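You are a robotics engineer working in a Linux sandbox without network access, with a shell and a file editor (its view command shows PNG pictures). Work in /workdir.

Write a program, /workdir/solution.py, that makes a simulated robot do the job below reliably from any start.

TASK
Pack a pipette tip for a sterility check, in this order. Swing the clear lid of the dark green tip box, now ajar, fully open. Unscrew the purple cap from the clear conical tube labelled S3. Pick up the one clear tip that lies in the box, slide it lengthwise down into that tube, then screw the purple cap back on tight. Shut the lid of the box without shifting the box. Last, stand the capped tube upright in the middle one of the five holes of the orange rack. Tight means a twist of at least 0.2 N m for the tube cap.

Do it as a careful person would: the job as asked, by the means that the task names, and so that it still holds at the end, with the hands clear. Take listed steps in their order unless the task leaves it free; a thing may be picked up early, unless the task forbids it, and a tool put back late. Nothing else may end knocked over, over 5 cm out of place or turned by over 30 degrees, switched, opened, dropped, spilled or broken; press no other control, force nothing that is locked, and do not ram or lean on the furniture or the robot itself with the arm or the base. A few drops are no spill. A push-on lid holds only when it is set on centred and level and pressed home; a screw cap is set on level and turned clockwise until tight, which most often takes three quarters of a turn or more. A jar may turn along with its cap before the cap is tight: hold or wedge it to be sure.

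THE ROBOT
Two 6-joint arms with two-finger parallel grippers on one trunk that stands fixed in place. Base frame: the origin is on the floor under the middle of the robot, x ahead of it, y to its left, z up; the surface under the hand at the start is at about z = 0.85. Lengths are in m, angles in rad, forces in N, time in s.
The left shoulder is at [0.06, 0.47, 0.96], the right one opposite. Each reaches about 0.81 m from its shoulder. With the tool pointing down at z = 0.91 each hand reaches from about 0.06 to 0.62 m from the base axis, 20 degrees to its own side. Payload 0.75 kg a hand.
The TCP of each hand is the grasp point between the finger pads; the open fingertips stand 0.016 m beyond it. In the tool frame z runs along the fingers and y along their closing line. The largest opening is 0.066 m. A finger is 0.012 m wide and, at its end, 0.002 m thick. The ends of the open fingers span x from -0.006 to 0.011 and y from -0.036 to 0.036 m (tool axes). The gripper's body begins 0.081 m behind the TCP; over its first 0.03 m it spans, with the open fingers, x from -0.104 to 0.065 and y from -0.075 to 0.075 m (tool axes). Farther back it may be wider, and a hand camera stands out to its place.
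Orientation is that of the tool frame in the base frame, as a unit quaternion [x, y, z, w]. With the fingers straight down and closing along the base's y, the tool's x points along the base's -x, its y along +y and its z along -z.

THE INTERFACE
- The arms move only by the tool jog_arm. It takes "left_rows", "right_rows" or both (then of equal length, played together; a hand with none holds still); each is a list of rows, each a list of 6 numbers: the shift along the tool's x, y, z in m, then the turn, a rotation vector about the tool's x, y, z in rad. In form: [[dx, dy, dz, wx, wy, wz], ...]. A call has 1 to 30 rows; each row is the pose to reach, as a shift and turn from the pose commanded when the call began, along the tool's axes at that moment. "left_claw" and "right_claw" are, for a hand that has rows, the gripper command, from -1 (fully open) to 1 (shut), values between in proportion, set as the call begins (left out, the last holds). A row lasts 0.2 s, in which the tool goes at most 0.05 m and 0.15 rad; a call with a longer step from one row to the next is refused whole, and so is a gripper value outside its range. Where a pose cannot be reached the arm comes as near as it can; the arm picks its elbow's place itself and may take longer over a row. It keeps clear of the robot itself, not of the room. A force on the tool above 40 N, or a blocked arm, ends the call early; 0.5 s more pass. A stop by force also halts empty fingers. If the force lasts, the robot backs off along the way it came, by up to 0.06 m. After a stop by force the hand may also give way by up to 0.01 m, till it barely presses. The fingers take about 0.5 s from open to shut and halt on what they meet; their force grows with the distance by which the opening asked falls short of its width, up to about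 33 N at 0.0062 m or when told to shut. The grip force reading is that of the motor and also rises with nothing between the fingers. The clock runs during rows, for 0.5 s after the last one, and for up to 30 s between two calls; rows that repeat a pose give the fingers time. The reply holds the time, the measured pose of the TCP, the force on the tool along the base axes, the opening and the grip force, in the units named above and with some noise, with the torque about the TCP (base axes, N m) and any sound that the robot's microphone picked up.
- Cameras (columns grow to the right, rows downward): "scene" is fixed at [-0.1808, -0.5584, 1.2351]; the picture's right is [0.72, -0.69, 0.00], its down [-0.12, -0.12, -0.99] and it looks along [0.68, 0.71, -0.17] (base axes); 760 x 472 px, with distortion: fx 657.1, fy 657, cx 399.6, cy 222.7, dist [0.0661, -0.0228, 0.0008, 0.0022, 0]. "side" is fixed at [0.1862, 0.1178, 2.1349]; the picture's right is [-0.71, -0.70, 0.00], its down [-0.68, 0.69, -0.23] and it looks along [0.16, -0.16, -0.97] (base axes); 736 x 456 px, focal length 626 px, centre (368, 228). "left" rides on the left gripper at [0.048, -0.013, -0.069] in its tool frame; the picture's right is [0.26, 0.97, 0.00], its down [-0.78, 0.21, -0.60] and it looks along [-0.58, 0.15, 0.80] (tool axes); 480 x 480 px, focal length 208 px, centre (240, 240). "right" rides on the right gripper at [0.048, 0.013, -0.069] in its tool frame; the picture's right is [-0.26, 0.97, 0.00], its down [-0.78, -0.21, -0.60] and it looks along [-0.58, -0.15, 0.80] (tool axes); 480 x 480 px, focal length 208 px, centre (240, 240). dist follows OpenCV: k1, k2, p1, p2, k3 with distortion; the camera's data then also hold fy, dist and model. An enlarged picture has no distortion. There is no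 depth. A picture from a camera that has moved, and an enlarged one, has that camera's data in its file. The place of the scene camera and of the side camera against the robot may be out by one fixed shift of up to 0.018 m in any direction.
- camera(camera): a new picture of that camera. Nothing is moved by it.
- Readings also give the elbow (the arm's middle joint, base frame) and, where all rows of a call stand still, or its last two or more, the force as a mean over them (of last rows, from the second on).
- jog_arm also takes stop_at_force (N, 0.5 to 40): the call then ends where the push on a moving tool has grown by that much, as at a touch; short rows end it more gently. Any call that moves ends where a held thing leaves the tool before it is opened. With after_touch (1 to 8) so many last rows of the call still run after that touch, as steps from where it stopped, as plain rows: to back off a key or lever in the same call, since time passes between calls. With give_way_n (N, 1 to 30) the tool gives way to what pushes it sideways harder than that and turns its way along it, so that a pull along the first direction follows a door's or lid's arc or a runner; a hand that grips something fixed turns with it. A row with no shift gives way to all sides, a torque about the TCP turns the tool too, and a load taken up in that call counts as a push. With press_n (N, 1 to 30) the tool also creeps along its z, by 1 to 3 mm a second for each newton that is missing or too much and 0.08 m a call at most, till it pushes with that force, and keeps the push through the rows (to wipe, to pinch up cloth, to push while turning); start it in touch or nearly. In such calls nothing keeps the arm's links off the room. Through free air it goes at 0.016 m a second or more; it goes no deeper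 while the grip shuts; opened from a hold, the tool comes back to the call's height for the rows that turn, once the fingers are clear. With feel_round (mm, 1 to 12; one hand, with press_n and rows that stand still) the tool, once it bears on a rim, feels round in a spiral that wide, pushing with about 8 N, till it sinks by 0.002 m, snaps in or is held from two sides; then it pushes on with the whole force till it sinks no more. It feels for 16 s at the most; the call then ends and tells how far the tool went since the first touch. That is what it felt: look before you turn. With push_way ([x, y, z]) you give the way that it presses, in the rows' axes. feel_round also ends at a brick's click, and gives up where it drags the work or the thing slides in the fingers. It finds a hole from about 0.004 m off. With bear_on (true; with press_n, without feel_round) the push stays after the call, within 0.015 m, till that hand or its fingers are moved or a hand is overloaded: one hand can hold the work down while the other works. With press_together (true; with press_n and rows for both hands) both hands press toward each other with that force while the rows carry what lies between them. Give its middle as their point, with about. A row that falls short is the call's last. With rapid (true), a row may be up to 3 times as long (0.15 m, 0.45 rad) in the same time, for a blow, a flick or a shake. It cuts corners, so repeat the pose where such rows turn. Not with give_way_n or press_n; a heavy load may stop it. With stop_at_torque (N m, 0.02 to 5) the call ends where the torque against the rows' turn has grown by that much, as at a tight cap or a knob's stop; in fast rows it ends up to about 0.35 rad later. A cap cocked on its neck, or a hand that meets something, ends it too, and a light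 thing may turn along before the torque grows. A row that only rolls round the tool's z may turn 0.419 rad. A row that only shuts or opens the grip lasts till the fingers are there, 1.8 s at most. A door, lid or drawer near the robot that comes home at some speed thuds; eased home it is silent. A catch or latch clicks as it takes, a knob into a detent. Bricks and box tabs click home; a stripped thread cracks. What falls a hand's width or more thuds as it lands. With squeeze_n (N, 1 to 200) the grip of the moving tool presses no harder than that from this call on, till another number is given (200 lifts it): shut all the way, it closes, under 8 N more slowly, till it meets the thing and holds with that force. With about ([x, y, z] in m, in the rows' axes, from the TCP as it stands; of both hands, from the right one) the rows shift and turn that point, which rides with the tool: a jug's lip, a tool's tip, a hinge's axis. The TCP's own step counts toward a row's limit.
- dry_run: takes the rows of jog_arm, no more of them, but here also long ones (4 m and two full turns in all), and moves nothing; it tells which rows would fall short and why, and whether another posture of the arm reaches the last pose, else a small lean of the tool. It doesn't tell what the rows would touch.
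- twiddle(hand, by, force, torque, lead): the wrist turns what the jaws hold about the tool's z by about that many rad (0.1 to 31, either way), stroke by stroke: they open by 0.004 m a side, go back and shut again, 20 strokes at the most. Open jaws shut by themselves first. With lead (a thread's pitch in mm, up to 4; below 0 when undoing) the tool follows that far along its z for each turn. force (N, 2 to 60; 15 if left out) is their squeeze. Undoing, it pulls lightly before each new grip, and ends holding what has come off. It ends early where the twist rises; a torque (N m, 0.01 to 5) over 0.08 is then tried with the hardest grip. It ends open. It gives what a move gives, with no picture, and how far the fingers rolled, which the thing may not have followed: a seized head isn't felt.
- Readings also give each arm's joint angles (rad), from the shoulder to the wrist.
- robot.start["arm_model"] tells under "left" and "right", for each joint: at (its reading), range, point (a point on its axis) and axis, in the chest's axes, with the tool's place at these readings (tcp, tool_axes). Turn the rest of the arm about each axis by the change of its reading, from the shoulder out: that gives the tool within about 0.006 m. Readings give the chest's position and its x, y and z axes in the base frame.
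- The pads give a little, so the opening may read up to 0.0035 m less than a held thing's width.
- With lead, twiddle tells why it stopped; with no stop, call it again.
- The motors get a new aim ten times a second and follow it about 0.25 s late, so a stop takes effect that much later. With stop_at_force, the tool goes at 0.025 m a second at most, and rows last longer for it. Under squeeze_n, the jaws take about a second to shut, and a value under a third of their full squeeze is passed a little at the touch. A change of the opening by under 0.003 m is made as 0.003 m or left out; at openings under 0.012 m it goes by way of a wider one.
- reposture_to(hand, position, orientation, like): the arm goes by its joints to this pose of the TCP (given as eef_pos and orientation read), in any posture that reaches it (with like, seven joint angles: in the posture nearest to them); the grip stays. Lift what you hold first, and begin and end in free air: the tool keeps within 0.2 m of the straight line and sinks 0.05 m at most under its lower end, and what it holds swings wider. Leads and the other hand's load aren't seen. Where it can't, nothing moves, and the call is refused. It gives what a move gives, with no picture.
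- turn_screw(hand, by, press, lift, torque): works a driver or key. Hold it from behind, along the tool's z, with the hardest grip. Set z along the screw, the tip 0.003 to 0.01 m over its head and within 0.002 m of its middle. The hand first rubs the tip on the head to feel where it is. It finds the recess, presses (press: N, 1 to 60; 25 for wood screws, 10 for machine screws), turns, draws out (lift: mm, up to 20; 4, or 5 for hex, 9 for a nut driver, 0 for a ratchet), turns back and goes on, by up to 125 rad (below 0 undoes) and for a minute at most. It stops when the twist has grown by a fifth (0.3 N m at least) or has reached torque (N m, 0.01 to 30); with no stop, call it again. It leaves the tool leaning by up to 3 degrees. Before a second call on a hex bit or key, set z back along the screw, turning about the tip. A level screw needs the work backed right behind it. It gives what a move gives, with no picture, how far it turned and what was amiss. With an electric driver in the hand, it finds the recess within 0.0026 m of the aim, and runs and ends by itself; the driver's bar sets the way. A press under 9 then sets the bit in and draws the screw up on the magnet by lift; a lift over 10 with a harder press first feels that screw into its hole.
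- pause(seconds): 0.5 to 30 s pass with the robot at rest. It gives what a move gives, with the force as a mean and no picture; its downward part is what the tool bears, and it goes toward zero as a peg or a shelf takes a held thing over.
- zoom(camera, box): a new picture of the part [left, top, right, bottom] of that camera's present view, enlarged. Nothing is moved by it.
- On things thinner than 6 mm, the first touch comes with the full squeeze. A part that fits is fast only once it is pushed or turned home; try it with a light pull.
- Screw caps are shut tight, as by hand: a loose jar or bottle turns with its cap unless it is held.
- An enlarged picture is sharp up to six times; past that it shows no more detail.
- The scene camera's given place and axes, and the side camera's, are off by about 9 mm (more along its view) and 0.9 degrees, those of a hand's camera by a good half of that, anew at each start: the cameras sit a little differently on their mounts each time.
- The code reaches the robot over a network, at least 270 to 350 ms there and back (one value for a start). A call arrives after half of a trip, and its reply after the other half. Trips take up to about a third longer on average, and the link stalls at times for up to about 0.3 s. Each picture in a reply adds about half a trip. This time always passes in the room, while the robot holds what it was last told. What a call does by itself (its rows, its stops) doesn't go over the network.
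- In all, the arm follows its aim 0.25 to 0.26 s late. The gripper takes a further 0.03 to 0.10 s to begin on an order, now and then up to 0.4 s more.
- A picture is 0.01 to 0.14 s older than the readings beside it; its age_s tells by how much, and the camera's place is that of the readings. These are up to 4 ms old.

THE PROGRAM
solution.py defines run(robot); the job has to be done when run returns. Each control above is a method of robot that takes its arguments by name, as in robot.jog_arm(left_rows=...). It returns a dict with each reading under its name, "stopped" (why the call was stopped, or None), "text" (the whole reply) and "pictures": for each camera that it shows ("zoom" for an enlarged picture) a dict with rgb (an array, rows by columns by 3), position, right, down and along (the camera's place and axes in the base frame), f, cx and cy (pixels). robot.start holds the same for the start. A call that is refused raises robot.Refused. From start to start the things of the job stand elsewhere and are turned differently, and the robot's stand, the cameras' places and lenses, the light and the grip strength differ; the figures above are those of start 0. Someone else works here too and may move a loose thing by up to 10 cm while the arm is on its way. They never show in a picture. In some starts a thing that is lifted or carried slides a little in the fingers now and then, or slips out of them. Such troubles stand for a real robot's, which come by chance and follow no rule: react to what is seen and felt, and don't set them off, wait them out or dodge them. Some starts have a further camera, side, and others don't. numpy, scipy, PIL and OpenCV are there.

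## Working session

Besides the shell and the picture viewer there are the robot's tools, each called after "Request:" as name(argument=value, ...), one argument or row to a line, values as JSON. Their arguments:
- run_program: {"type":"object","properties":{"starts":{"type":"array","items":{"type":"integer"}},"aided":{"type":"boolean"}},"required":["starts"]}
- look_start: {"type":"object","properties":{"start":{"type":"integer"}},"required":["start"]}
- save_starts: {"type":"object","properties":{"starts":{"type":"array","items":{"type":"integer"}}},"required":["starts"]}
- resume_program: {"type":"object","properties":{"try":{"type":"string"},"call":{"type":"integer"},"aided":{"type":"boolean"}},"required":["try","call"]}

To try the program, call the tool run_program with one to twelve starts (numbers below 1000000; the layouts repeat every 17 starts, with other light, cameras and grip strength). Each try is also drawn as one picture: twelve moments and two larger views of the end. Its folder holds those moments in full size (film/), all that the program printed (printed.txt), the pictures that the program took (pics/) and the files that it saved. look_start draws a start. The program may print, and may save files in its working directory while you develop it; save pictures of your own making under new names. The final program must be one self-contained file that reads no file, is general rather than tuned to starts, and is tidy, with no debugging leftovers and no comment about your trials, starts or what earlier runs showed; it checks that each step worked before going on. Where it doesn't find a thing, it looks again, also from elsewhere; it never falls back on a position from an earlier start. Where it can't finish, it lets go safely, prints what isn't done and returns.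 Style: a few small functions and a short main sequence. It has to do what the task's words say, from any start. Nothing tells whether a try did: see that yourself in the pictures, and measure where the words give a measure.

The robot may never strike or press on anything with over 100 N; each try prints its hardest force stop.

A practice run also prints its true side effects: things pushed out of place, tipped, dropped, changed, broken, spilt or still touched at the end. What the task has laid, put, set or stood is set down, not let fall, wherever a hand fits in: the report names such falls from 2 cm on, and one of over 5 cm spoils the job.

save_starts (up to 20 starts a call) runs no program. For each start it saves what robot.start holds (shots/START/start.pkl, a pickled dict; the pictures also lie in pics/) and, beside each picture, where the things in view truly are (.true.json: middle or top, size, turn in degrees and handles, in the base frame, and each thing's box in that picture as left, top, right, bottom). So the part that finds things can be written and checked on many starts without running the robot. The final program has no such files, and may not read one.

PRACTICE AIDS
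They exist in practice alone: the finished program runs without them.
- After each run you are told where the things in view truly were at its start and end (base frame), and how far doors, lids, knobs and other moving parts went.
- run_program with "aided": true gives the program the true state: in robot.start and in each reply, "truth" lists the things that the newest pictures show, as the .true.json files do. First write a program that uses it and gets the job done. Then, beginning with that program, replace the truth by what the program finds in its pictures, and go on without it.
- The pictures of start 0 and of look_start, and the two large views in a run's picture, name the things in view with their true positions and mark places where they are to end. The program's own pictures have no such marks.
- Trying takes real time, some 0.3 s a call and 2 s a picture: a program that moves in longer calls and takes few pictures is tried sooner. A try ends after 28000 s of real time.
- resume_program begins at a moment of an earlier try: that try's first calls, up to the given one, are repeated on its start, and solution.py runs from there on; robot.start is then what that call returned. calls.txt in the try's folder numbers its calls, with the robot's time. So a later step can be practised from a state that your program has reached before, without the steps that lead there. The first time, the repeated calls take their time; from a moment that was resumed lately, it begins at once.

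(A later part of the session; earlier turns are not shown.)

View /workdir/v/a.png

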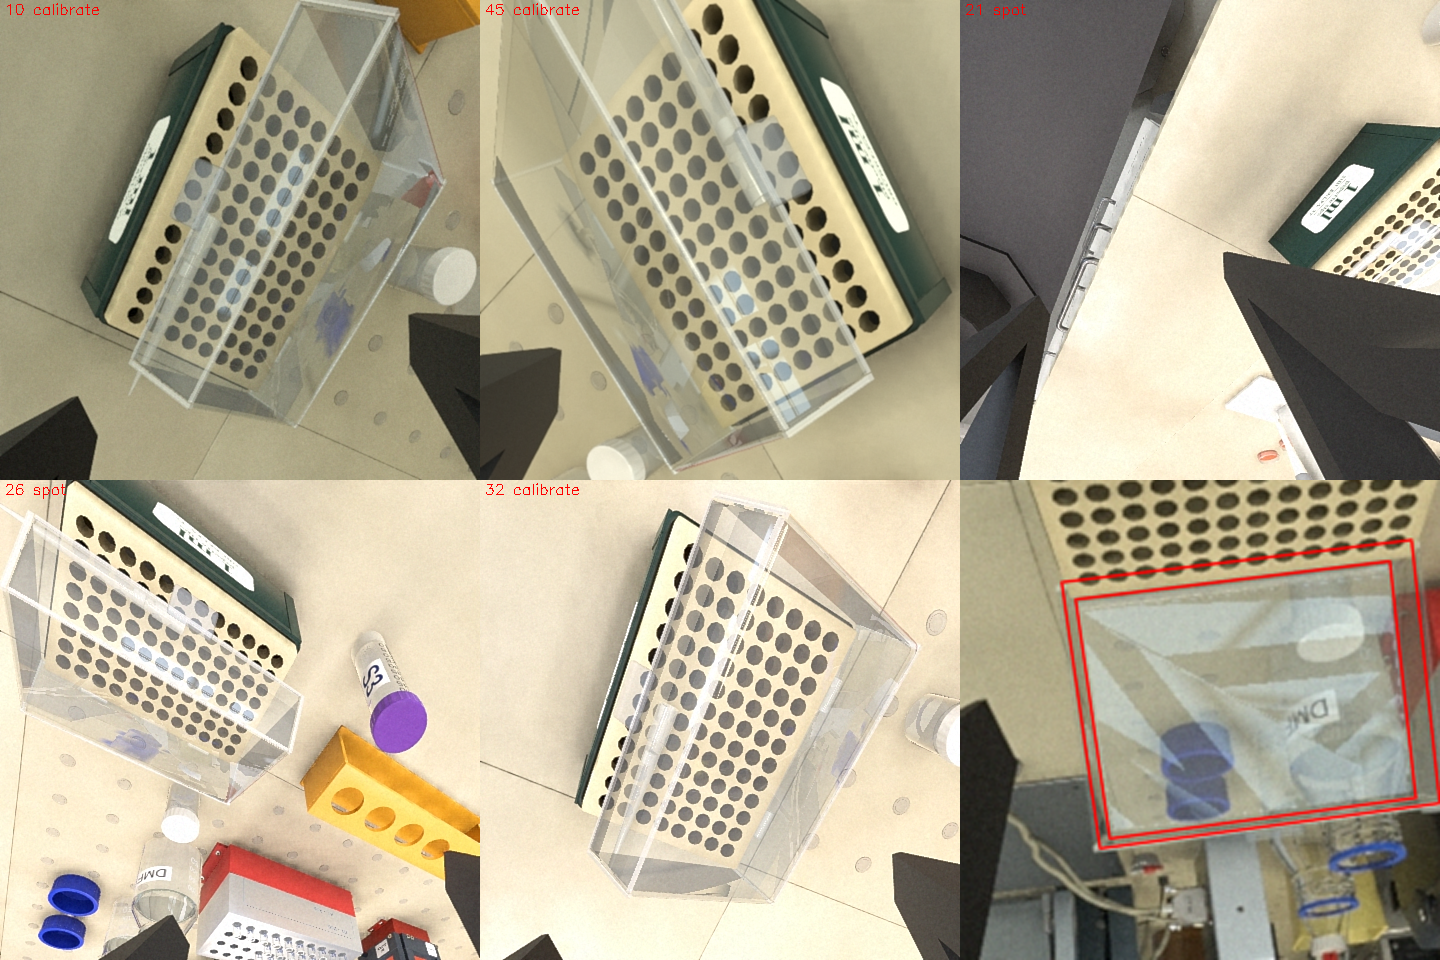

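```bash
cd /workdir && ls && cat b.sh && cat src/1_head.py src/2_arm.py
```

```text
__pycache__
b.sh
dev
mont.py
pics
runs
shots
solution.py
src
start0
summ.py
v
#!/bin/bash
cd /workdir; if [ -z "$1" ]; then cat src/[0-9]*.py > solution.py; else cat src/[0-9]*.py dev/wrap.py dev/$1.py > solution.py; fi; python3 -m py_compile solution.py && echo built
"""Pack a pipette tip into the sample tube and stand the capped tube in the rack.

The arms read their own pose some degrees off, so each is first calibrated against the grid of holes
in the tip box. After that, every thing is measured by the camera of the hand that is to touch it.
"""
from math import radians

import cv2
import numpy as np
from scipy import ndimage, optimize
from scipy.spatial import cKDTree
from scipy.spatial.transform import Rotation

# Sizes of the things, in m. The box's frame lies in the middle of its tray, with x toward the hinge.
TRAY_HEIGHT = 0.090
HOLE_PITCH, HOLE_RADIUS = 0.0095, 0.0037
HOLES = np.array([[(i - 3.5) * HOLE_PITCH, (j - 5.5) * HOLE_PITCH, 0] for i in range(8) for j in range(12)])
HINGE = np.array([0.050, 0, -0.013])
LID_DEPTH, LID_HALF_WIDTH, LID_HEIGHT, LID_OPEN = 0.098, 0.0645, 0.032, radians(115)
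CAP_RADIUS, CAP_HEIGHT, CAP_LEVEL = 0.0175, 0.012, 0.110
TUBE_RADIUS, TUBE_HEIGHT = 0.0145, 0.113
RACK_HEIGHT, RACK_FLOOR, RACK_PITCH, RACK_HOLE_RADIUS = 0.055, 0.004, 0.040, 0.016
TIP_LENGTH = 0.088
FINGER_END = 0.016
UP = np.array([0, 0, 1.0])


class Trouble(Exception):
    """A step can't be finished."""


# ---------------------------------------------------------------- geometry

def pose(position=(0, 0, 0), turn=(0, 0, 0)):
    matrix = np.eye(4)
    matrix[:3, :3] = cv2.Rodrigues(np.array(turn, float))[0]
    matrix[:3, 3] = position
    return matrix


def inverse(frame):
    return np.linalg.inv(frame)


def turn_of(frame):
    return Rotation.from_matrix(frame[:3, :3]).as_rotvec()


def apply(frame, points):
    return np.asarray(points) @ frame[:3, :3].T + frame[:3, 3]


def moved(frame, shift):
    return pose(shift) @ frame


def bearing(vector):
    return np.arctan2(vector[1], vector[0])


def hand_pose(position, heading, pitch=0.0, roll=0.0):
    """A tool pose whose fingers lean by pitch from straight down toward the heading."""
    return pose(position, UP * heading) @ pose(turn=(0, np.pi - pitch, 0)) @ pose(turn=UP * roll)


def between(start, end, step=0.015, angle=0.08):
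    """Poses along the straight way from start to end."""
    shift, turn = end[:3, 3] - start[:3, 3], turn_of(inverse(start) @ end)
    count = int(max(np.linalg.norm(shift) / step, np.linalg.norm(turn) / angle)) + 1
    return [moved(start, shift * part) @ pose(turn=turn * part) for part in np.arange(1, count + 1) / count]


def circle(count):
    angles = np.arange(count) * 2 * np.pi / count
    return np.c_[np.cos(angles), np.sin(angles), np.zeros(count)]


# ---------------------------------------------------------------- the arms

class Arm:
    """One arm. It takes and gives true poses, and makes up for its misreadings and its friction."""

    JOINTS = [0, 1, 3, 4, 5, 6]
    ERROR_SIZES = np.r_[np.radians([2, 0.6, 0.6, 4, 3, 3]), [0.006] * 6, np.radians([0.4] * 3)]

    def __init__(self, robot, side):
        self.robot, self.side = robot, side
        model = robot.start["arm_model"][side]
        chest = np.array(robot.start["chest position"])
        self.zero, self.limits, self.points, axes = (
            np.array(model[key])[self.JOINTS] for key in ("at", "range", "point", "axis"))
        self.points += chest
        self.axes = axes / np.linalg.norm(axes, axis=1)[:, None]
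        self.shoulder = self.points[1]
        self.zero_pose = pose(chest + model["tcp"], Rotation.from_matrix(np.transpose(model["tool_axes"])).as_rotvec())
        self.errors = np.zeros(15)  # of the six joints, the base's place, the camera's place and its turn
        self.trim = np.zeros(6)  # what the aims have had to be corrected by
        self.read(robot.start)
        self.aim = self.joints.copy()
        self.mount = inverse(self.chain(self.joints)[0]) @ camera_pose(robot.start["pictures"][side])

    def chain(self, joints):
        """The tool's pose and Jacobian at these joint angles."""
        frame, points, axes = np.eye(4), [], []
        for point, axis, angle in zip(self.points, self.axes, joints - self.zero):
            points.append(apply(frame, point))
            axes.append(frame[:3, :3] @ axis)
            link = pose(turn=axis * angle)
            link[:3, 3] = point - link[:3, :3] @ point
            frame = frame @ link
        frame = frame @ self.zero_pose
        return frame, np.c_[np.cross(axes, frame[:3, 3] - points), axes].T

    def true_pose(self, joints, errors):
        return moved(self.chain(joints + errors[:6])[0], errors[6:9])

    def true_camera(self, joints, given, errors):
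        in_tool = inverse(self.chain(joints)[0]) @ given
        return self.true_pose(joints, errors) @ in_tool @ pose(errors[9:12], errors[12:])

    @property
    def pose(self):
        return self.true_pose(self.joints, self.errors)

    def solve(self, goal, joints):
        """The joint readings near these that bring the tool to the goal, or None."""
        for _ in range(25):
            frame, jacobian = self.chain(joints + self.errors[:6])
            miss = np.r_[goal[:3, 3] - self.errors[6:9] - frame[:3, 3], turn_of(goal[:3, :3] @ frame[:3, :3].T)]
            if np.linalg.norm(miss) < 1e-4:
                return joints
            step = jacobian.T @ np.linalg.solve(jacobian @ jacobian.T + 1e-5 * np.eye(6), miss)
            joints = np.clip(joints + step / max(1, abs(step).max() / 0.5), *self.limits.T)
        return None

    def reaches(self, goal, farthest=0.57):
        """Whether the wrist stays so near that the elbow is well bent; a straight arm misreads forces."""
        return 0.2 < np.linalg.norm(apply(goal, (0, 0, -0.2)) - self.shoulder) < farthest

    def posture(self, goal):
        """The joint readings for the goal with the forearm least twisted, or None."""
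        waist = self.axes[0, 2] * bearing(apply(goal, (0, 0, -0.2)) - self.shoulder)
        found = [self.solve(goal, np.array([waist, 0, 1.3, 0, bend, 0])) for bend in (1.2, -0.8)]
        return min((joints for joints in found if joints is not None), key=lambda joints: abs(joints[3]), default=None)

    def read(self, reply):
        joints = np.array(reply[self.side + "_joint angles"])[self.JOINTS]
        frame, jacobian = self.chain(joints)
        self.joints = joints + np.linalg.pinv(jacobian[:3]) @ (reply[self.side + "_eef_pos"] - frame[:3, 3])
        self.opening = reply[self.side + "_opening"]
        return reply

    def lead(self, joints, way=0):
        """The aims that hold the joints here against gravity, or move them this way against friction."""
        load = np.sin(joints[1])
        sag = np.array([0, -0.84 - 0.75 * load, -0.37, 0, -0.15, 0])
        friction = np.array([0.12, 0.95 + 0.55 * load, 0.43, 0.2, 0.2, 0.15])
        return joints + self.trim + np.radians(sag + way * friction)

    def jog(self, aims, opening=None, **options):
        """Plays these joint aims as the rows of one call."""
        start = inverse(self.chain(self.aim)[0])
        steps = [start @ self.chain(aim)[0] for aim in aims]
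        options[self.side + "_rows"] = [[*step[:3, 3], *turn_of(step)] for step in steps]
        if opening is not None:
            options[self.side + "_claw"] = float(np.clip(1 - opening / 0.033, -1, 1))
        reply = self.read(self.robot.jog_arm(**options))
        self.aim = self.joints if reply["stopped"] else aims[-1]
        return reply

    def follow(self, poses, **options):
        """Leads the tool through these poses and lets the joints relax there."""
        joints, way, aims = self.joints, np.zeros(6), []
        for goal in poses:
            before, joints = joints, self.solve(goal, joints)
            if joints is None:
                raise Trouble(f"the {self.side} arm can't reach that far")
            way = np.clip(way + (joints - before) / radians(0.1), -1, 1)
            aims.append(self.lead(joints, way))
        aims += [aims[-1]] * 2 + [self.lead(joints)]
        for first in range(0, len(aims), 30):
            reply = self.jog(aims[first:first + 30], **options)
            if reply["stopped"]:
                raise Trouble(f"the {self.side} arm was stopped: {reply['stopped']}")
        self.trim = np.clip(self.trim + 0.6 * (joints - self.joints), -radians(0.7), radians(0.7))

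    def go(self, goal, within=0.003, step=0.015):
        """Moves the tool straight to the goal and makes good what it falls short."""
        for _ in range(5):
            self.follow(between(self.pose, goal, step))
            miss = inverse(goal) @ self.pose
            if max(np.linalg.norm(miss[:3, 3]), 0.1 * np.linalg.norm(turn_of(miss))) < within:
                break

    def swing(self, goal):
        """Goes to the goal by the joints, through free air."""
        joints = self.posture(goal)
        if joints is None:
            raise Trouble(f"the {self.side} arm can't reach that far")
        self.trim = np.zeros(6)
        for _ in range(3):
            self.aim = self.lead(joints, np.clip((joints - self.joints) / 0.01, -1, 1))
            frame = self.chain(self.aim)[0]
            reply = self.read(self.robot.reposture_to(
                hand=self.side, position=frame[:3, 3].tolist(), like=np.insert(self.aim, 2, 0).tolist(),
                orientation=Rotation.from_matrix(frame[:3, :3]).as_quat().tolist()))
            if not reply["stopped"]:
                return self.jog([self.lead(joints)])
        raise Trouble(f"the {self.side} arm was stopped: {reply['stopped']}")

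    def grip(self, opening, force=200):
        self.jog([self.aim] * 6, opening, squeeze_n=force)

    def look(self, target=None, radius=None):
        """A picture by the hand's camera: all of its view, or enlarged round the target."""
        box = [0, 0, 480, 480]
        if target is not None:
            seen = apply(inverse(self.pose @ self.mount @ pose(self.errors[9:12], self.errors[12:])), target)
            half = int(np.clip(208 * radius * np.linalg.norm(seen) / seen[2] ** 2, 40, 240))
            middle = np.clip(240 + 208 * seen[:2] / seen[2], half, 480 - half).astype(int)
            box = np.r_[middle - half, middle + half].tolist()
        data = self.robot.zoom(camera=self.side, box=box)["pictures"]["zoom"]
        return Picture(data, self.true_camera(self.joints, camera_pose(data), self.errors))
```

```bash
cd /workdir && cat src/3_see.py src/4_cal.py src/6_job.py
```

```text
# ---------------------------------------------------------------- pictures

def camera_pose(data):
    return pose(data["position"], Rotation.from_matrix(np.c_[data["right"], data["down"], data["along"]]).as_rotvec())


class Picture:
    """A picture without distortion, and the true pose of its camera."""

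    def __init__(self, data, camera):
        self.data, self.camera, self.rgb = data, camera, np.asarray(data["rgb"])
        self.focal, self.centre = data["f"], np.array([data["cx"], data["cy"]])
        self.grey = self.rgb[..., :2].astype(np.float32).mean(2)

    def within(self, frame):
        """The same picture, taking and giving points in this frame."""
        return Picture(self.data, inverse(frame) @ self.camera)

    def project(self, points):
        seen = (points - self.camera[:3, 3]) @ self.camera[:3, :3]
        return seen[..., :2] / np.maximum(seen[..., 2:], 1e-3) * self.focal + self.centre

    def shows(self, points):
        pixels = self.project(points)
        return ((pixels > 2) & (pixels < np.array(self.grey.shape[::-1]) - 2)).all(-1)

    def on_level(self, pixels, height):
        flat = (pixels - self.centre) / self.focal
        rays = flat @ self.camera[:3, :2].T + self.camera[:3, 2]
        return self.camera[:3, 3] + rays * (height - self.camera[2, 3]) / rays[..., 2:]

    def sample(self, image, points):
        pixels = (self.project(points) - 0.5).astype(np.float32)
        return cv2.remap(image, pixels[..., 0], pixels[..., 1], cv2.INTER_LINEAR, borderMode=cv2.BORDER_REPLICATE)

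    def edges(self, image, points, normals, reach):
        """The pixels near these points where the image rises most along the normals, and by how much."""
        offsets = np.linspace(-reach, reach, 25)
        rise = ndimage.gaussian_filter1d(
            self.sample(image, points[:, None] + normals[:, None] * offsets[:, None]), 1.2, order=1, mode="nearest")
        peak = np.clip(rise.argmax(1), 1, 23)
        low, top, high = (rise[np.arange(len(points)), peak + side] for side in (-1, 0, 1))
        offset = offsets[peak] + np.clip((low - high) / (2 * (low - 2 * top + high) - 1e-9), -1, 1) * reach / 12
        found = points + normals * offset[:, None]
        return self.project(found), top * ((top >= low) & (top >= high) & self.shows(found))

    def patches(self, colour):
        """The outlines of the patches of this colour, largest first."""
        low, high = colour
        hsv = cv2.cvtColor(cv2.GaussianBlur(self.rgb, (0, 0), 1).astype(np.float32) / 255, cv2.COLOR_RGB2HSV)
        mask = cv2.morphologyEx(cv2.inRange(hsv, low, high), cv2.MORPH_OPEN, np.ones((3, 3)))
        outlines = cv2.findContours(mask, cv2.RETR_EXTERNAL, cv2.CHAIN_APPROX_NONE)[0]
        return [line[:, 0] + 0.5 for line in sorted(outlines, key=cv2.contourArea, reverse=True) if len(line) > 25]


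GREEN = (95, 0.15, 0.06), (190, 1, 0.55)
PURPLE = (247, 0.22, 0.15), (315, 1, 1)
ORANGE = (22, 0.5, 0.25), (58, 1, 1)


def plane(centre, half, step):
    """A level square of points round the centre."""
    along = np.arange(-half, half, step)
    return np.stack(np.broadcast_arrays(centre[0] + along[:, None], centre[1] + along, centre[2]), -1)


def dark_spots(picture, guess):
    """Where the level of the guess shows round dark spots of the size of the tray's holes."""
    points = plane(guess, 0.13, 0.0005)
    image = np.log(picture.sample(picture.grey, points) + 20)
    xx, yy, xy = (ndimage.gaussian_filter(image, 4.4, order=order) * 4.4 ** 2 for order in ((2, 0), (0, 2), (1, 1)))
    spot = ((xx + yy) / 2 - np.hypot((xx - yy) / 2, xy)) * ndimage.binary_erosion(picture.shows(points), iterations=7)
    return points[(spot == ndimage.maximum_filter(spot, 11)) & (spot > 0.012)]


def grow_lattice(spots, seed, step):
    """The cells of a square lattice, grown from the seed, that have a spot, and their spots."""
    cells = np.mgrid[-12:13, -12:13].reshape(2, -1).T.astype(float)
    warp = np.array([[step[0], -step[1], seed[0]], [step[1], step[0], seed[1]], [0, 0, 1]])
    for reach in (1, 2, 3, 5, 8, 12, 12):
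        near = cells[abs(cells).max(1) <= reach]
        distance, index = spots.query(cv2.perspectiveTransform(near[None], warp)[0])
        hit = distance < (0.0025 if reach == 1 else 0.0015)
        warp = cv2.findHomography(near[hit], spots.data[index[hit]])[0] if hit.sum() >= 7 else None
        if warp is None:
            return cells[:0], index[:0]
    return near[hit], index[hit]


def match_holes(picture, guess):
    """Holes of the tray, in the box's frame, and their pixels; or None."""
    points = dark_spots(picture, guess)
    if len(points) < 45:
        return None
    spots = cKDTree(points[:, :2])
    distance, neighbours = spots.query(spots.data, 9)
    steps = spots.data[neighbours[:, 1:]] - spots.data[:, None]
    disorder = abs(distance[:, 1:5] - HOLE_PITCH).max(1) + np.linalg.norm(steps.sum(1), axis=1)
    cells, index = max((grow_lattice(spots, spots.data[k], max(steps[k, :4], key=lambda step: step[0]))
                        for k in np.argsort(disorder)[:5]), key=lambda found: len(found[0]))
    middles = np.mgrid[-3.5:4, -5.5:6].reshape(2, -1).T
    inside = (abs(cells - middles[:, None]) < (4, 6)).all(2)
    second, best = np.argsort(inside.sum(1))[-2:]
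    if inside[best].sum() < max(45, inside[second].sum() + 3):
        return None
    holes = np.pad((cells[inside[best]] - middles[best]) * HOLE_PITCH, ((0, 0), (0, 1)))
    return holes, picture.project(points[index[inside[best]]])


def fit_tray(picture, guess):
    """The box's frame from the rims of its holes, or None."""
    match = match_holes(picture, guess)
    if match is None:
        return None
    holes, pixels = match
    box = pose(guess)
    shift = optimize.least_squares(
        lambda v: (picture.project(apply(box @ pose(v[:3], v[3:]), holes)) - pixels).ravel(), np.zeros(6), loss="soft_l1").x
    box = box @ pose(shift[:3], shift[3:])
    centres, normals = np.repeat(HOLES, 12, 0), np.tile(circle(12), (len(HOLES), 1))
    for reach in (0.0014, 0.0009):
        pixels, strength = picture.within(box).edges(picture.grey, centres + normals * HOLE_RADIUS, normals, reach)
        clear = strength > 0.3 * np.percentile(strength, 75)

        def misfit(v):
            rims = picture.within(box @ pose(v[:3], v[3:6])).on_level(pixels[clear], 0)
            return (np.linalg.norm(rims - centres[clear], axis=1) - HOLE_RADIUS - v[6]) * 1000

        fit = optimize.least_squares(misfit, np.zeros(7), loss="cauchy", f_scale=0.12, x_scale=[1, 1, 1, 10, 10, 10, 1])
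        box = box @ pose(fit.x[:3], fit.x[3:6])
    return box if clear.sum() > 450 and np.median(abs(fit.fun)) < 0.18 else None


def on_lid(angle, out, up, aside=0.0):
    """A point of the lid in the box's frame: out from the hinge and up from the lid's rim."""
    cos, sin = np.cos(angle), np.sin(angle)
    return HINGE + np.stack(np.broadcast_arrays(up * sin - out * cos, aside, out * sin + up * cos), -1)


def lid_angle(picture, box):
    """The angle at which the edges of the lid best lie on edges in the picture."""
    picture = picture.within(box)
    image = cv2.GaussianBlur(np.log(picture.rgb[..., 2].astype(np.float32) + 30), (0, 0), 0.9)
    slope = [cv2.Sobel(image, cv2.CV_32F, *order) for order in ((1, 0), (0, 1))]
    half, part = LID_HALF_WIDTH, np.linspace(0.05, 0.95, 40)[:, None]
    lines = [((LID_DEPTH, up, -half), (LID_DEPTH, up, half)) for up in (0, LID_HEIGHT)]
    lines += [((0.02, up, side), (LID_DEPTH, up, side)) for up in (0, LID_HEIGHT) for side in (-half, half)]
    lines += [((LID_DEPTH, 0, side), (LID_DEPTH, LID_HEIGHT, side)) for side in (-half, half)]
    angles = np.radians(np.arange(-10, 126, 0.5))
    score = np.zeros(len(angles))
    for start, end in np.array(lines):
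        points = on_lid(angles[:, None], *(start + part * (end - start)).T)
        along = np.diff(picture.project(points[:, [0, -1]]), axis=1)
        along /= np.linalg.norm(along, axis=2, keepdims=True)
        right, down = (picture.sample(component, points) for component in slope)
        across = (right * along[..., 1] - down * along[..., 0]) * picture.shows(points)
        steady = np.maximum(np.percentile(across, 25, axis=1), np.percentile(-across, 25, axis=1))
        score += ndimage.maximum_filter1d(np.clip(steady, 0, 0.08), 3)
    LID_DEBUG.append(score)
    return angles[ndimage.gaussian_filter1d(score, 1.5).argmax()]


def best_placing(image, points, stencil, turns):
    """The level frame in which the stencil, a function of level points, best matches this image of the points."""
    step = points[1, 0, 0] - points[0, 0, 0]
    square = plane((0, 0, 0), stencil.reach, step)
    best = -np.inf, None
    for turn in turns:
        weights = stencil(apply(pose(turn=-UP * turn), square)).astype(np.float32)
        _, score, _, (column, row) = cv2.minMaxLoc(cv2.filter2D(image, -1, weights, borderType=cv2.BORDER_CONSTANT))
        best = max(best, (score, pose(points[row, column], UP * turn)), key=lambda found: found[0])
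    return best


def fit_cap(picture, height):
    """The middle of the upright purple cap, which is at this height; or None."""
    rim = np.vstack([circle(48) * CAP_RADIUS + UP * side * CAP_HEIGHT / 2 for side in (-1, 1)])
    directions = circle(36)[:, :2].T
    for outline in picture.patches(PURPLE)[:2]:
        guess = picture.on_level(outline.mean(0), height)
        scale = 1000 * np.linalg.norm(guess - picture.camera[:3, 3]) / picture.focal

        def misfit(v):
            model = picture.project(rim * (1 + v[2]) + (v[0], v[1], height))
            return ((model @ directions).max(0) - (outline @ directions).max(0)) * scale

        fit = optimize.least_squares(misfit, [*guess[:2], 0], loss="cauchy", f_scale=0.5, x_scale=[1, 1, 50])
        CAP_DEBUG.append((fit.x[2],np.percentile(abs(fit.fun), 75)))
        if abs(fit.x[2]) < 0.12 and np.percentile(abs(fit.fun), 75) < 1.2:
            return np.array([*fit.x[:2], height])
    return None

CAP_DEBUG=[]; LID_DEBUG=[]

# ---------------------------------------------------------------- calibration

def viewpoint(arm, target, swerve=0, pitch=10, roll=0, distance=0.18):
    """A pose that aims the fingers at the target from the arm's side, leaning as much as the reach asks."""
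    heading = bearing(target - arm.shoulder) + radians(swerve)
    for lean in range(pitch, 80, 3):
        goal = hand_pose(target, heading, radians(lean), radians(roll)) @ pose((0, 0, -distance))
        if arm.reaches(goal):
            return goal
    raise Trouble(f"the {arm.side} hand can't get a view of {np.round(target, 2)}")


def fit_errors(arm, views, box, box_known):
    """The arm's errors and the box's frame that explain these views, and each view's misfit in mm."""
    def box_at(v):
        return moved(box, v[15:18]) @ pose(turn=UP * v[18])

    def misfit(v):
        gaps = [inverse(box_at(v)) @ arm.true_camera(joints, given, v[:15]) @ seen for joints, given, seen in views]
        return np.r_[np.ravel([np.r_[gap[:3, 3] * 1000, turn_of(gap) * 150] for gap in gaps]), 0.5 * v / sizes]

    sizes = np.r_[arm.ERROR_SIZES, [1e-4 if box_known else 1.0] * 4]
    fit = optimize.least_squares(misfit, np.r_[arm.errors, np.zeros(4)], loss="soft_l1", x_scale=0.01)
    return fit.x[:15], box_at(fit.x), abs(fit.fun[:-19]).reshape(-1, 6).max(1)


def calibrate(arm, box, box_known):
    """Finds the arm's errors from views of the tray, and gives the box's frame."""
    views = []
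    for view in [(0, 10, 0), (0, 10, 90), (-40, 35, 60), (-25, 58, 20, 0.25), (40, 35, -60), (0, 10, -90)] * 2:
        arm.swing(viewpoint(arm, box[:3, 3], *view))
        picture = arm.look(box[:3, 3], 0.10 if len(views) < 2 else 0.08)
        seen = fit_tray(picture, box[:3, 3])
        if seen is None:
            continue
        views.append((arm.joints, camera_pose(picture.data), inverse(picture.camera) @ seen))
        arm.errors, box, misfits = fit_errors(arm, views, box, box_known)
        if len(views) >= 6 and np.median(misfits) < 1.5:
            return box
    raise Trouble(f"the {arm.side} arm's views of the tip box don't agree")


# ---------------------------------------------------------------- the job

class Job:
    """The two arms, and where the things were last seen."""

    def __init__(self, robot):
        self.left, self.right = Arm(robot, "left"), Arm(robot, "right")
        self.box = self.rack = self.tube = self.cap = None

    @property
    def bench(self):
        return self.box[2, 3] - TRAY_HEIGHT


def rest(arm):
    """Takes the hand out of the way, to its own side."""
    arm.swing(hand_pose(arm.shoulder * (1, 0.85, 1) + (0.2, 0, 0.2), -np.sign(arm.shoulder[1]) * 0.3))


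def on_bench(point):
    return 0.15 < point[0] < 0.7 and abs(point[1]) < 0.42


def search(arm, spot):
    """The first thing that spot finds in a picture, from here or from other places over the bench."""
    side = np.sign(arm.shoulder[1])
    for place in [None, (0.36, 0.12 * side, 1.17), (0.33, -0.02 * side, 1.2), (0.42, 0.25 * side, 1.17), (0.24, 0.2 * side, 1.2)]:
        if place is not None:
            arm.swing(hand_pose(place, bearing(place - arm.shoulder), radians(20)))
        found = spot(arm.look())
        if found is not None:
            return found
    return None


def find_box(arm):
    def spot(picture):
        for outline in picture.patches(GREEN)[:4]:
            guess = picture.on_level(outline.mean(0), 0.9) + (0.035, 0, 0.04)
            box = fit_tray(arm.look(guess, 0.13), guess) if on_bench(guess) else None
            if box is not None:
                return pose(box[:3, 3], UP * bearing(box[:, 0]))
        return None

    box = search(arm, spot)
    if box is None:
        raise Trouble("the tip box isn't to be seen")
    return box


def survey(job):
    rest(job.left)
    job.box = calibrate(job.right, find_box(job.right), False)
    rest(job.right)
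    calibrate(job.left, job.box, True)
    rest(job.left)


def push_lid(job, points, headings, pitch, contact):
    """Leads the contact point of the shut fingers through these points of the box's frame."""
    arm = job.right
    for heading in headings:
        poses = [job.box @ hand_pose(point, radians(heading), radians(pitch)) @ pose(-np.array(contact)) for point in points]
        if all(arm.reaches(goal) for goal in poses):
            break
    arm.swing(moved(poses[0], UP * 0.06))
    arm.grip(0)
    arm.go(poses[0])
    arm.go(poses[1], 0.002, 0.01)
    arm.follow([step for start, end in zip(poses[1:-2], poses[2:-1]) for step in between(start, end, 0.006)])
    arm.go(poses[-2], 0.0015)
    arm.go(poses[-1], 0.01)
    arm.go(moved(poses[-1], UP * 0.06), 0.01)
    arm.grip(0.066)


def swing_lid_open(job, angle):
    """Lifts the lid's front rim on the flank of the fingers, then pushes the inside of its top."""
    along, across, aside = np.array([1, 0, -1]) / 2 ** 0.5, np.array([1, 0, 1]) / 2 ** 0.5, -0.033
    lift = [on_lid(a, LID_DEPTH, 0, aside) + along * 0.012 for a in np.arange(angle, max(angle + 0.01, radians(66)), 0.1)]
    push = [on_lid(a, 0.065, LID_HEIGHT - 0.002, aside) for a in np.linspace(max(angle, radians(85)), LID_OPEN, 6)]
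    entry = lift[0] - across * 0.006
    push_lid(job, [entry - along * 0.04, entry, *lift, *push, push[-1] - along * 0.07 - across * 0.006],
             (0, 10, 20, 30), 45, (-0.004, 0, FINGER_END))


def swing_lid_shut(job, angle):
    """Reaches behind the lid from the side, sweeps it over and presses it down."""
    angles = np.linspace(angle, 0, 16)
    lead = np.interp(angles, (0.3, LID_OPEN), (0, 0.02))
    sweep = list(on_lid(angles, 0.082, LID_HEIGHT + lead, -0.04))
    entry = on_lid(angle, 0.082, LID_HEIGHT + lead[0] + 0.014, -0.04)
    push_lid(job, [entry + UP * 0.05, entry, *sweep, sweep[-1] + UP * 0.04], (65, 55, 45), 58, (0.009, 0, FINGER_END))
```

```bash
cd /workdir && cat dev/wrap.py dev/lib.py; ls dev; cat dev/x3.py; ls runs; cat dev/t3.py
```

```text
# ================= development hooks
import pickle, glob, time, traceback
np.set_printoptions(precision=4, suppress=True, linewidth=170)
MAIN=('tip box','tip box lid','sample tube','tube cap','fresh pipette tip','tube rack')
class Spy:
    def __init__(s, robot):
        s.r=robot; s.start=robot.start; s.Refused=robot.Refused; s.n=0; s.log=[]; s.looks=[]; s.last=robot.start; s.truth={}; s.take(robot.start)
    def take(s,r):
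        for t in r.get('truth',[]): s.truth[t['name']]=t
    def __getattr__(s,name):
        def f(**k):
            try: r=getattr(s.r,name)(**k)
            except s.Refused as e: print('REFUSED',name,e); raise
            s.n+=1; s.take(r)
            if 'left_eef_pos' in r: s.last=r
            s.log.append((s.n,name,k,dict({a:b for a,b in r.items() if a not in('pictures','truth')},truth={t['name']:t for t in r.get('truth',[]) if t['name'] in MAIN})))
            if r.get('stopped') or name in('twiddle',) or 'press_n' in k: print('  #%d %s'%(s.n,name),r['text'].split('clock')[0].strip()[:500])
            return r
        return f
_look=Arm.look
def look(self,*a,**k):
    p=_look(self,*a,**k); S=self.robot
    S.looks.append(dict(n=S.n,side=self.side,data={a:b for a,b in p.data.items() if a!='rgb'},camera=p.camera,tool=self.pose,joints=self.joints,errors=self.errors,opening=self.opening,truth=dict(S.truth),tag=[f.name for f in traceback.extract_stack()[-5:-1]],job={k:v for k,v in vars(JOB).items() if not isinstance(v,Arm)}))
    return p
Arm.look=look
_follow=Arm.follow
def follow(self,poses,**k):
    q0=self.joints; s0=self.trim; r=_follow(self,poses,**k); g=self.solve(poses[-1],self.joints)
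    self.robot.log.append((self.robot.n,'follow',{},dict(side=self.side,q0=q0,sag=s0,goal=g,q=self.joints,rows=len(poses),miss=(self.pose[:3,3]-poses[-1][:3,3])*1000,prev=self.solve(poses[-2],g) if len(poses)>1 else q0)))
    return r
Arm.follow=follow
_fit=fit_errors
def fit_errors(arm,views,box,known):
    e,b,m=_fit(arm,views,box,known)
    if len(views)>=6: print('  cal',arm.side,np.degrees(e[:6]).round(1),(e[6:12]*1000).round(1),np.degrees(e[12:]).round(1),'box',b[:3,3],'%.1f'%np.degrees(bearing(b[:,0])),'misfit',m.round(1))
    return e,b,m
def T(name,key='centre'): return JOB.left.robot.truth.get(name,{}).get(key)
def key_of(r): return (round(r['clock'],1),tuple(r['left_eef_pos']),tuple(r['right_eef_pos']))
def checkpoint(name):
    S=JOB.left.robot; r=S.pause(seconds=0.5); JOB.left.read(r); JOB.right.read(r)
    st={k:({a:b for a,b in vars(v).items() if a!='robot'} if isinstance(v,Arm) else v) for k,v in vars(JOB).items()}
    pickle.dump(dict(key=key_of(r),name=name,state=st,n=S.n),open('ck_%s.pkl'%name,'wb'))
    print('== %s: call %d t=%.0f'%(name,S.n,r['clock']),'lid',T('tip box lid','now'),'box',T('tip box'),T('tip box','yaw'),'tube',T('sample tube'),T('sample tube','tilt'),'cap',T('tube cap'),'tip',T('fresh pipette tip'))
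def drive(robot,steps):
    global JOB
    S=Spy(robot); first=0
    if robot.start['clock']>0:
        def gap(c): k=key_of(robot.start); return abs(c['key'][0]-k[0])*0.001+np.abs(np.subtract(c['key'][1:],k[1:])).max()
        c=min((pickle.load(open(f,'rb')) for f in sorted(glob.glob('/workdir/runs/*/ck_*.pkl'))[::-1]),key=gap); print('resume',c['name'],gap(c))
        JOB=Job.__new__(Job); S.n=c['n']
        for k,v in c['state'].items():
            if k in('left','right'): a=Arm.__new__(Arm); vars(a).update(v); a.robot=S; v=a
            setattr(JOB,k,v)
        first=[f.__name__ for f in steps].index(c['name'])+1
    else: JOB=Job(S)
    try:
        for f in steps[first:]:
            f(JOB); checkpoint(f.__name__)
    except Exception: traceback.print_exc(file=__import__('sys').stdout)
    finally: pickle.dump(dict(log=S.log,looks=S.looks),open('log.pkl','wb'))
import glob,json,sys,pickle,time,os
for _f in sorted(glob.glob('/workdir/src/[0-9]*.py')): exec(compile(open(_f).read(),_f,'exec'))
np.set_printoptions(precision=4, suppress=True, linewidth=170)
sys.path.append('/workdir'); from mont import mont
class Fake:
    def __init__(s,start): s.start=start
def shot(n):
    d=pickle.load(open(f'/workdir/shots/{n}/start.pkl','rb')); th={}
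    for f in glob.glob(f'/workdir/shots/{n}/pics/*.true.json'):
        for t in json.load(open(f))['things']: th[t['name']]=t
    return d,th
def draw(im,pic,P,col=(0,0,255),closed=False,s=1):
    cv2.polylines(im,[((pic.project(np.asarray(P))*s-0.5)*16).astype(np.int32)],closed,col,1,cv2.LINE_AA,4)
def load(run):
    run='/workdir/runs/'+run.replace('_','_start'); D=pickle.load(open(run+'/log.pkl','rb'))
    files={int(os.path.basename(f).split('_')[0]):f for f in glob.glob(run+'/pics/*zoom*.png')}; fs=[files[k] for k in sorted(files)]
    for l,f in zip(D['looks'],fs[len(fs)-len(D['looks']):]):
        l['file']=f; l['pic']=Picture(dict(l['data'],rgb=cv2.imread(f)[...,::-1].copy()),l['camera'])
    return D['log'],D['looks']
def bgr(l,s=1): 
    im=l['pic'].rgb[...,::-1].copy(); im=cv2.resize(im,None,fx=s,fy=s,interpolation=cv2.INTER_CUBIC); cv2.putText(im,'%d %s'%(l['n'],l['tag'][-1]),(4,14),0,0.5,(0,0,255),1); return im
def hand_cloud(op,d=0.0015):
    P=[]
    for s in np.arange(0,0.097,d):
        hx=min(0.006+0.35*s,0.028) if s<0.078 else 0.022; cx=0.003*max(0,1-s/0.06); t=min(0.002+0.43*s,0.027); i=0.07*s
        xs=np.arange(-hx,hx+1e-4,d)+cx; ys=np.arange(i,t+1e-4,d)
        for sg in(-1,1):
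            for y in(i,t): P+=[(x,sg*(op/2+y),0.016-s) for x in xs]
            for x in(xs[0],cx+hx): P+=[(x,sg*(op/2+y),0.016-s) for y in ys]
    def box(lo,hi): 
        g=np.stack(np.meshgrid(*[np.linspace(a,b,int((b-a)/0.004)+2) for a,b in zip(lo,hi)]),-1).reshape(-1,3); return list(g[((g==lo)|(g==hi)).any(1)])
    P+=box((-0.022,-0.075,-0.1),(0.022,0.075,-0.08))+box((-0.04,-0.075,-0.106),(0.04,0.075,-0.098))+box((0.04,-0.027,-0.102),(0.066,0.027,-0.078))+box((-0.125,-0.025,-0.146),(-0.04,0.025,-0.1))+box((-0.04,-0.025,-0.22),(0.02,0.025,-0.1))
    return np.array(P)
def sdbox(P,lo,hi):
    q=np.maximum(np.array(lo)-P,P-np.array(hi)); return np.linalg.norm(np.maximum(q,0),axis=-1)+np.minimum(q.max(-1),0)
def in_lid(P,a):
    r=P-HINGE; return np.c_[-r[:,0]*np.cos(a)+r[:,2]*np.sin(a),r[:,1],r[:,0]*np.sin(a)+r[:,2]*np.cos(a)]
a1.py
a10.py
a11.py
a2.py
a3.py
a4.py
a5.py
a6.py
a7.py
a8.py
a9.py
an.py
base.py
e1.py
e2.py
e3.py
e4.py
lib.py
t1.py
t2.py
t3.py
t4.py
t5.py
t6.py
t7.py
t8.py
vis.py
wrap.py
x1.py
x2.py
x3.py
def t_geo(job):
    a=job.right; S=a.robot; sc=S.start['pictures']['scene']; C=camera_pose(sc); P=np.array([0.2,-0.22,1.08]); out=[]
    h=bearing(P-C[:3,3])
    for roll,op in((0,0.066),(0,0),(90,0),(90,0.066)):
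        a.swing(hand_pose(P,h,0,radians(roll))); a.grip(op)
        u=Picture(sc,C).project(P+UP*0.09); box=np.r_[u-150,u+150].astype(int).tolist()
        d=S.zoom(camera='scene',box=box)['pictures']['zoom']; out.append((d,a.pose,a.opening))
    pickle.dump(out,open('geo.pkl','wb'))
def t_open(job):
    a=job.right; B=job.box[:3,3]
    a.swing(viewpoint(a,B,-30,35,0)); a.look(B,0.11)
    f=Arm.follow
    def slow(self,poses,**k):
        for i in range(0,len(poses),3):
            f(self,poses[i:i+3],**k); t=self.robot.truth
            print(apply(inverse(job.box)@self.pose,(0,0,0.016)).round(3),t['tip box lid']['now'],t['tip box']['centre'],t['tip box']['yaw'])
    Arm.follow=slow
    swing_lid_open(job,radians(29.8))
    Arm.follow=f
def t_rack(job):
    rest(job.right)
    a=job.left; R=job.box[:3,3]+(0.043,0.26,-0.035)
    a.swing(viewpoint(a,R,0,10,0,0.22)); a.look(); a.look(R,0.14); a.look(R,0.07)
    C=np.array(T('tube cap'))
    a.swing(viewpoint(a,C,0,10,0,0.14)); a.look(C,0.04)
    rest(a)
def run(robot): drive(robot,[t_geo,survey,t_open,t_rack])
002_start0
003_start0
004_start1
004_start14
004_start4
005_start14
005_start4
006_start4
007_start14
007_start4
008_start4
009_start0
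exec(open('/workdir/dev/lib.py').read())
for run in sys.argv[1:]:
    L,looks=load(run); print(run)
    for n,name,k,r in L:
        if name=='follow': print(n,r['rows'],'dq',np.degrees(r['goal']-r['q0']).round(1),'miss',np.degrees(r['goal']-r['q']).round(2),r['miss'].round(1))
        if name=='reposture_to' and r['stopped']: print(n,r['stopped'])
```

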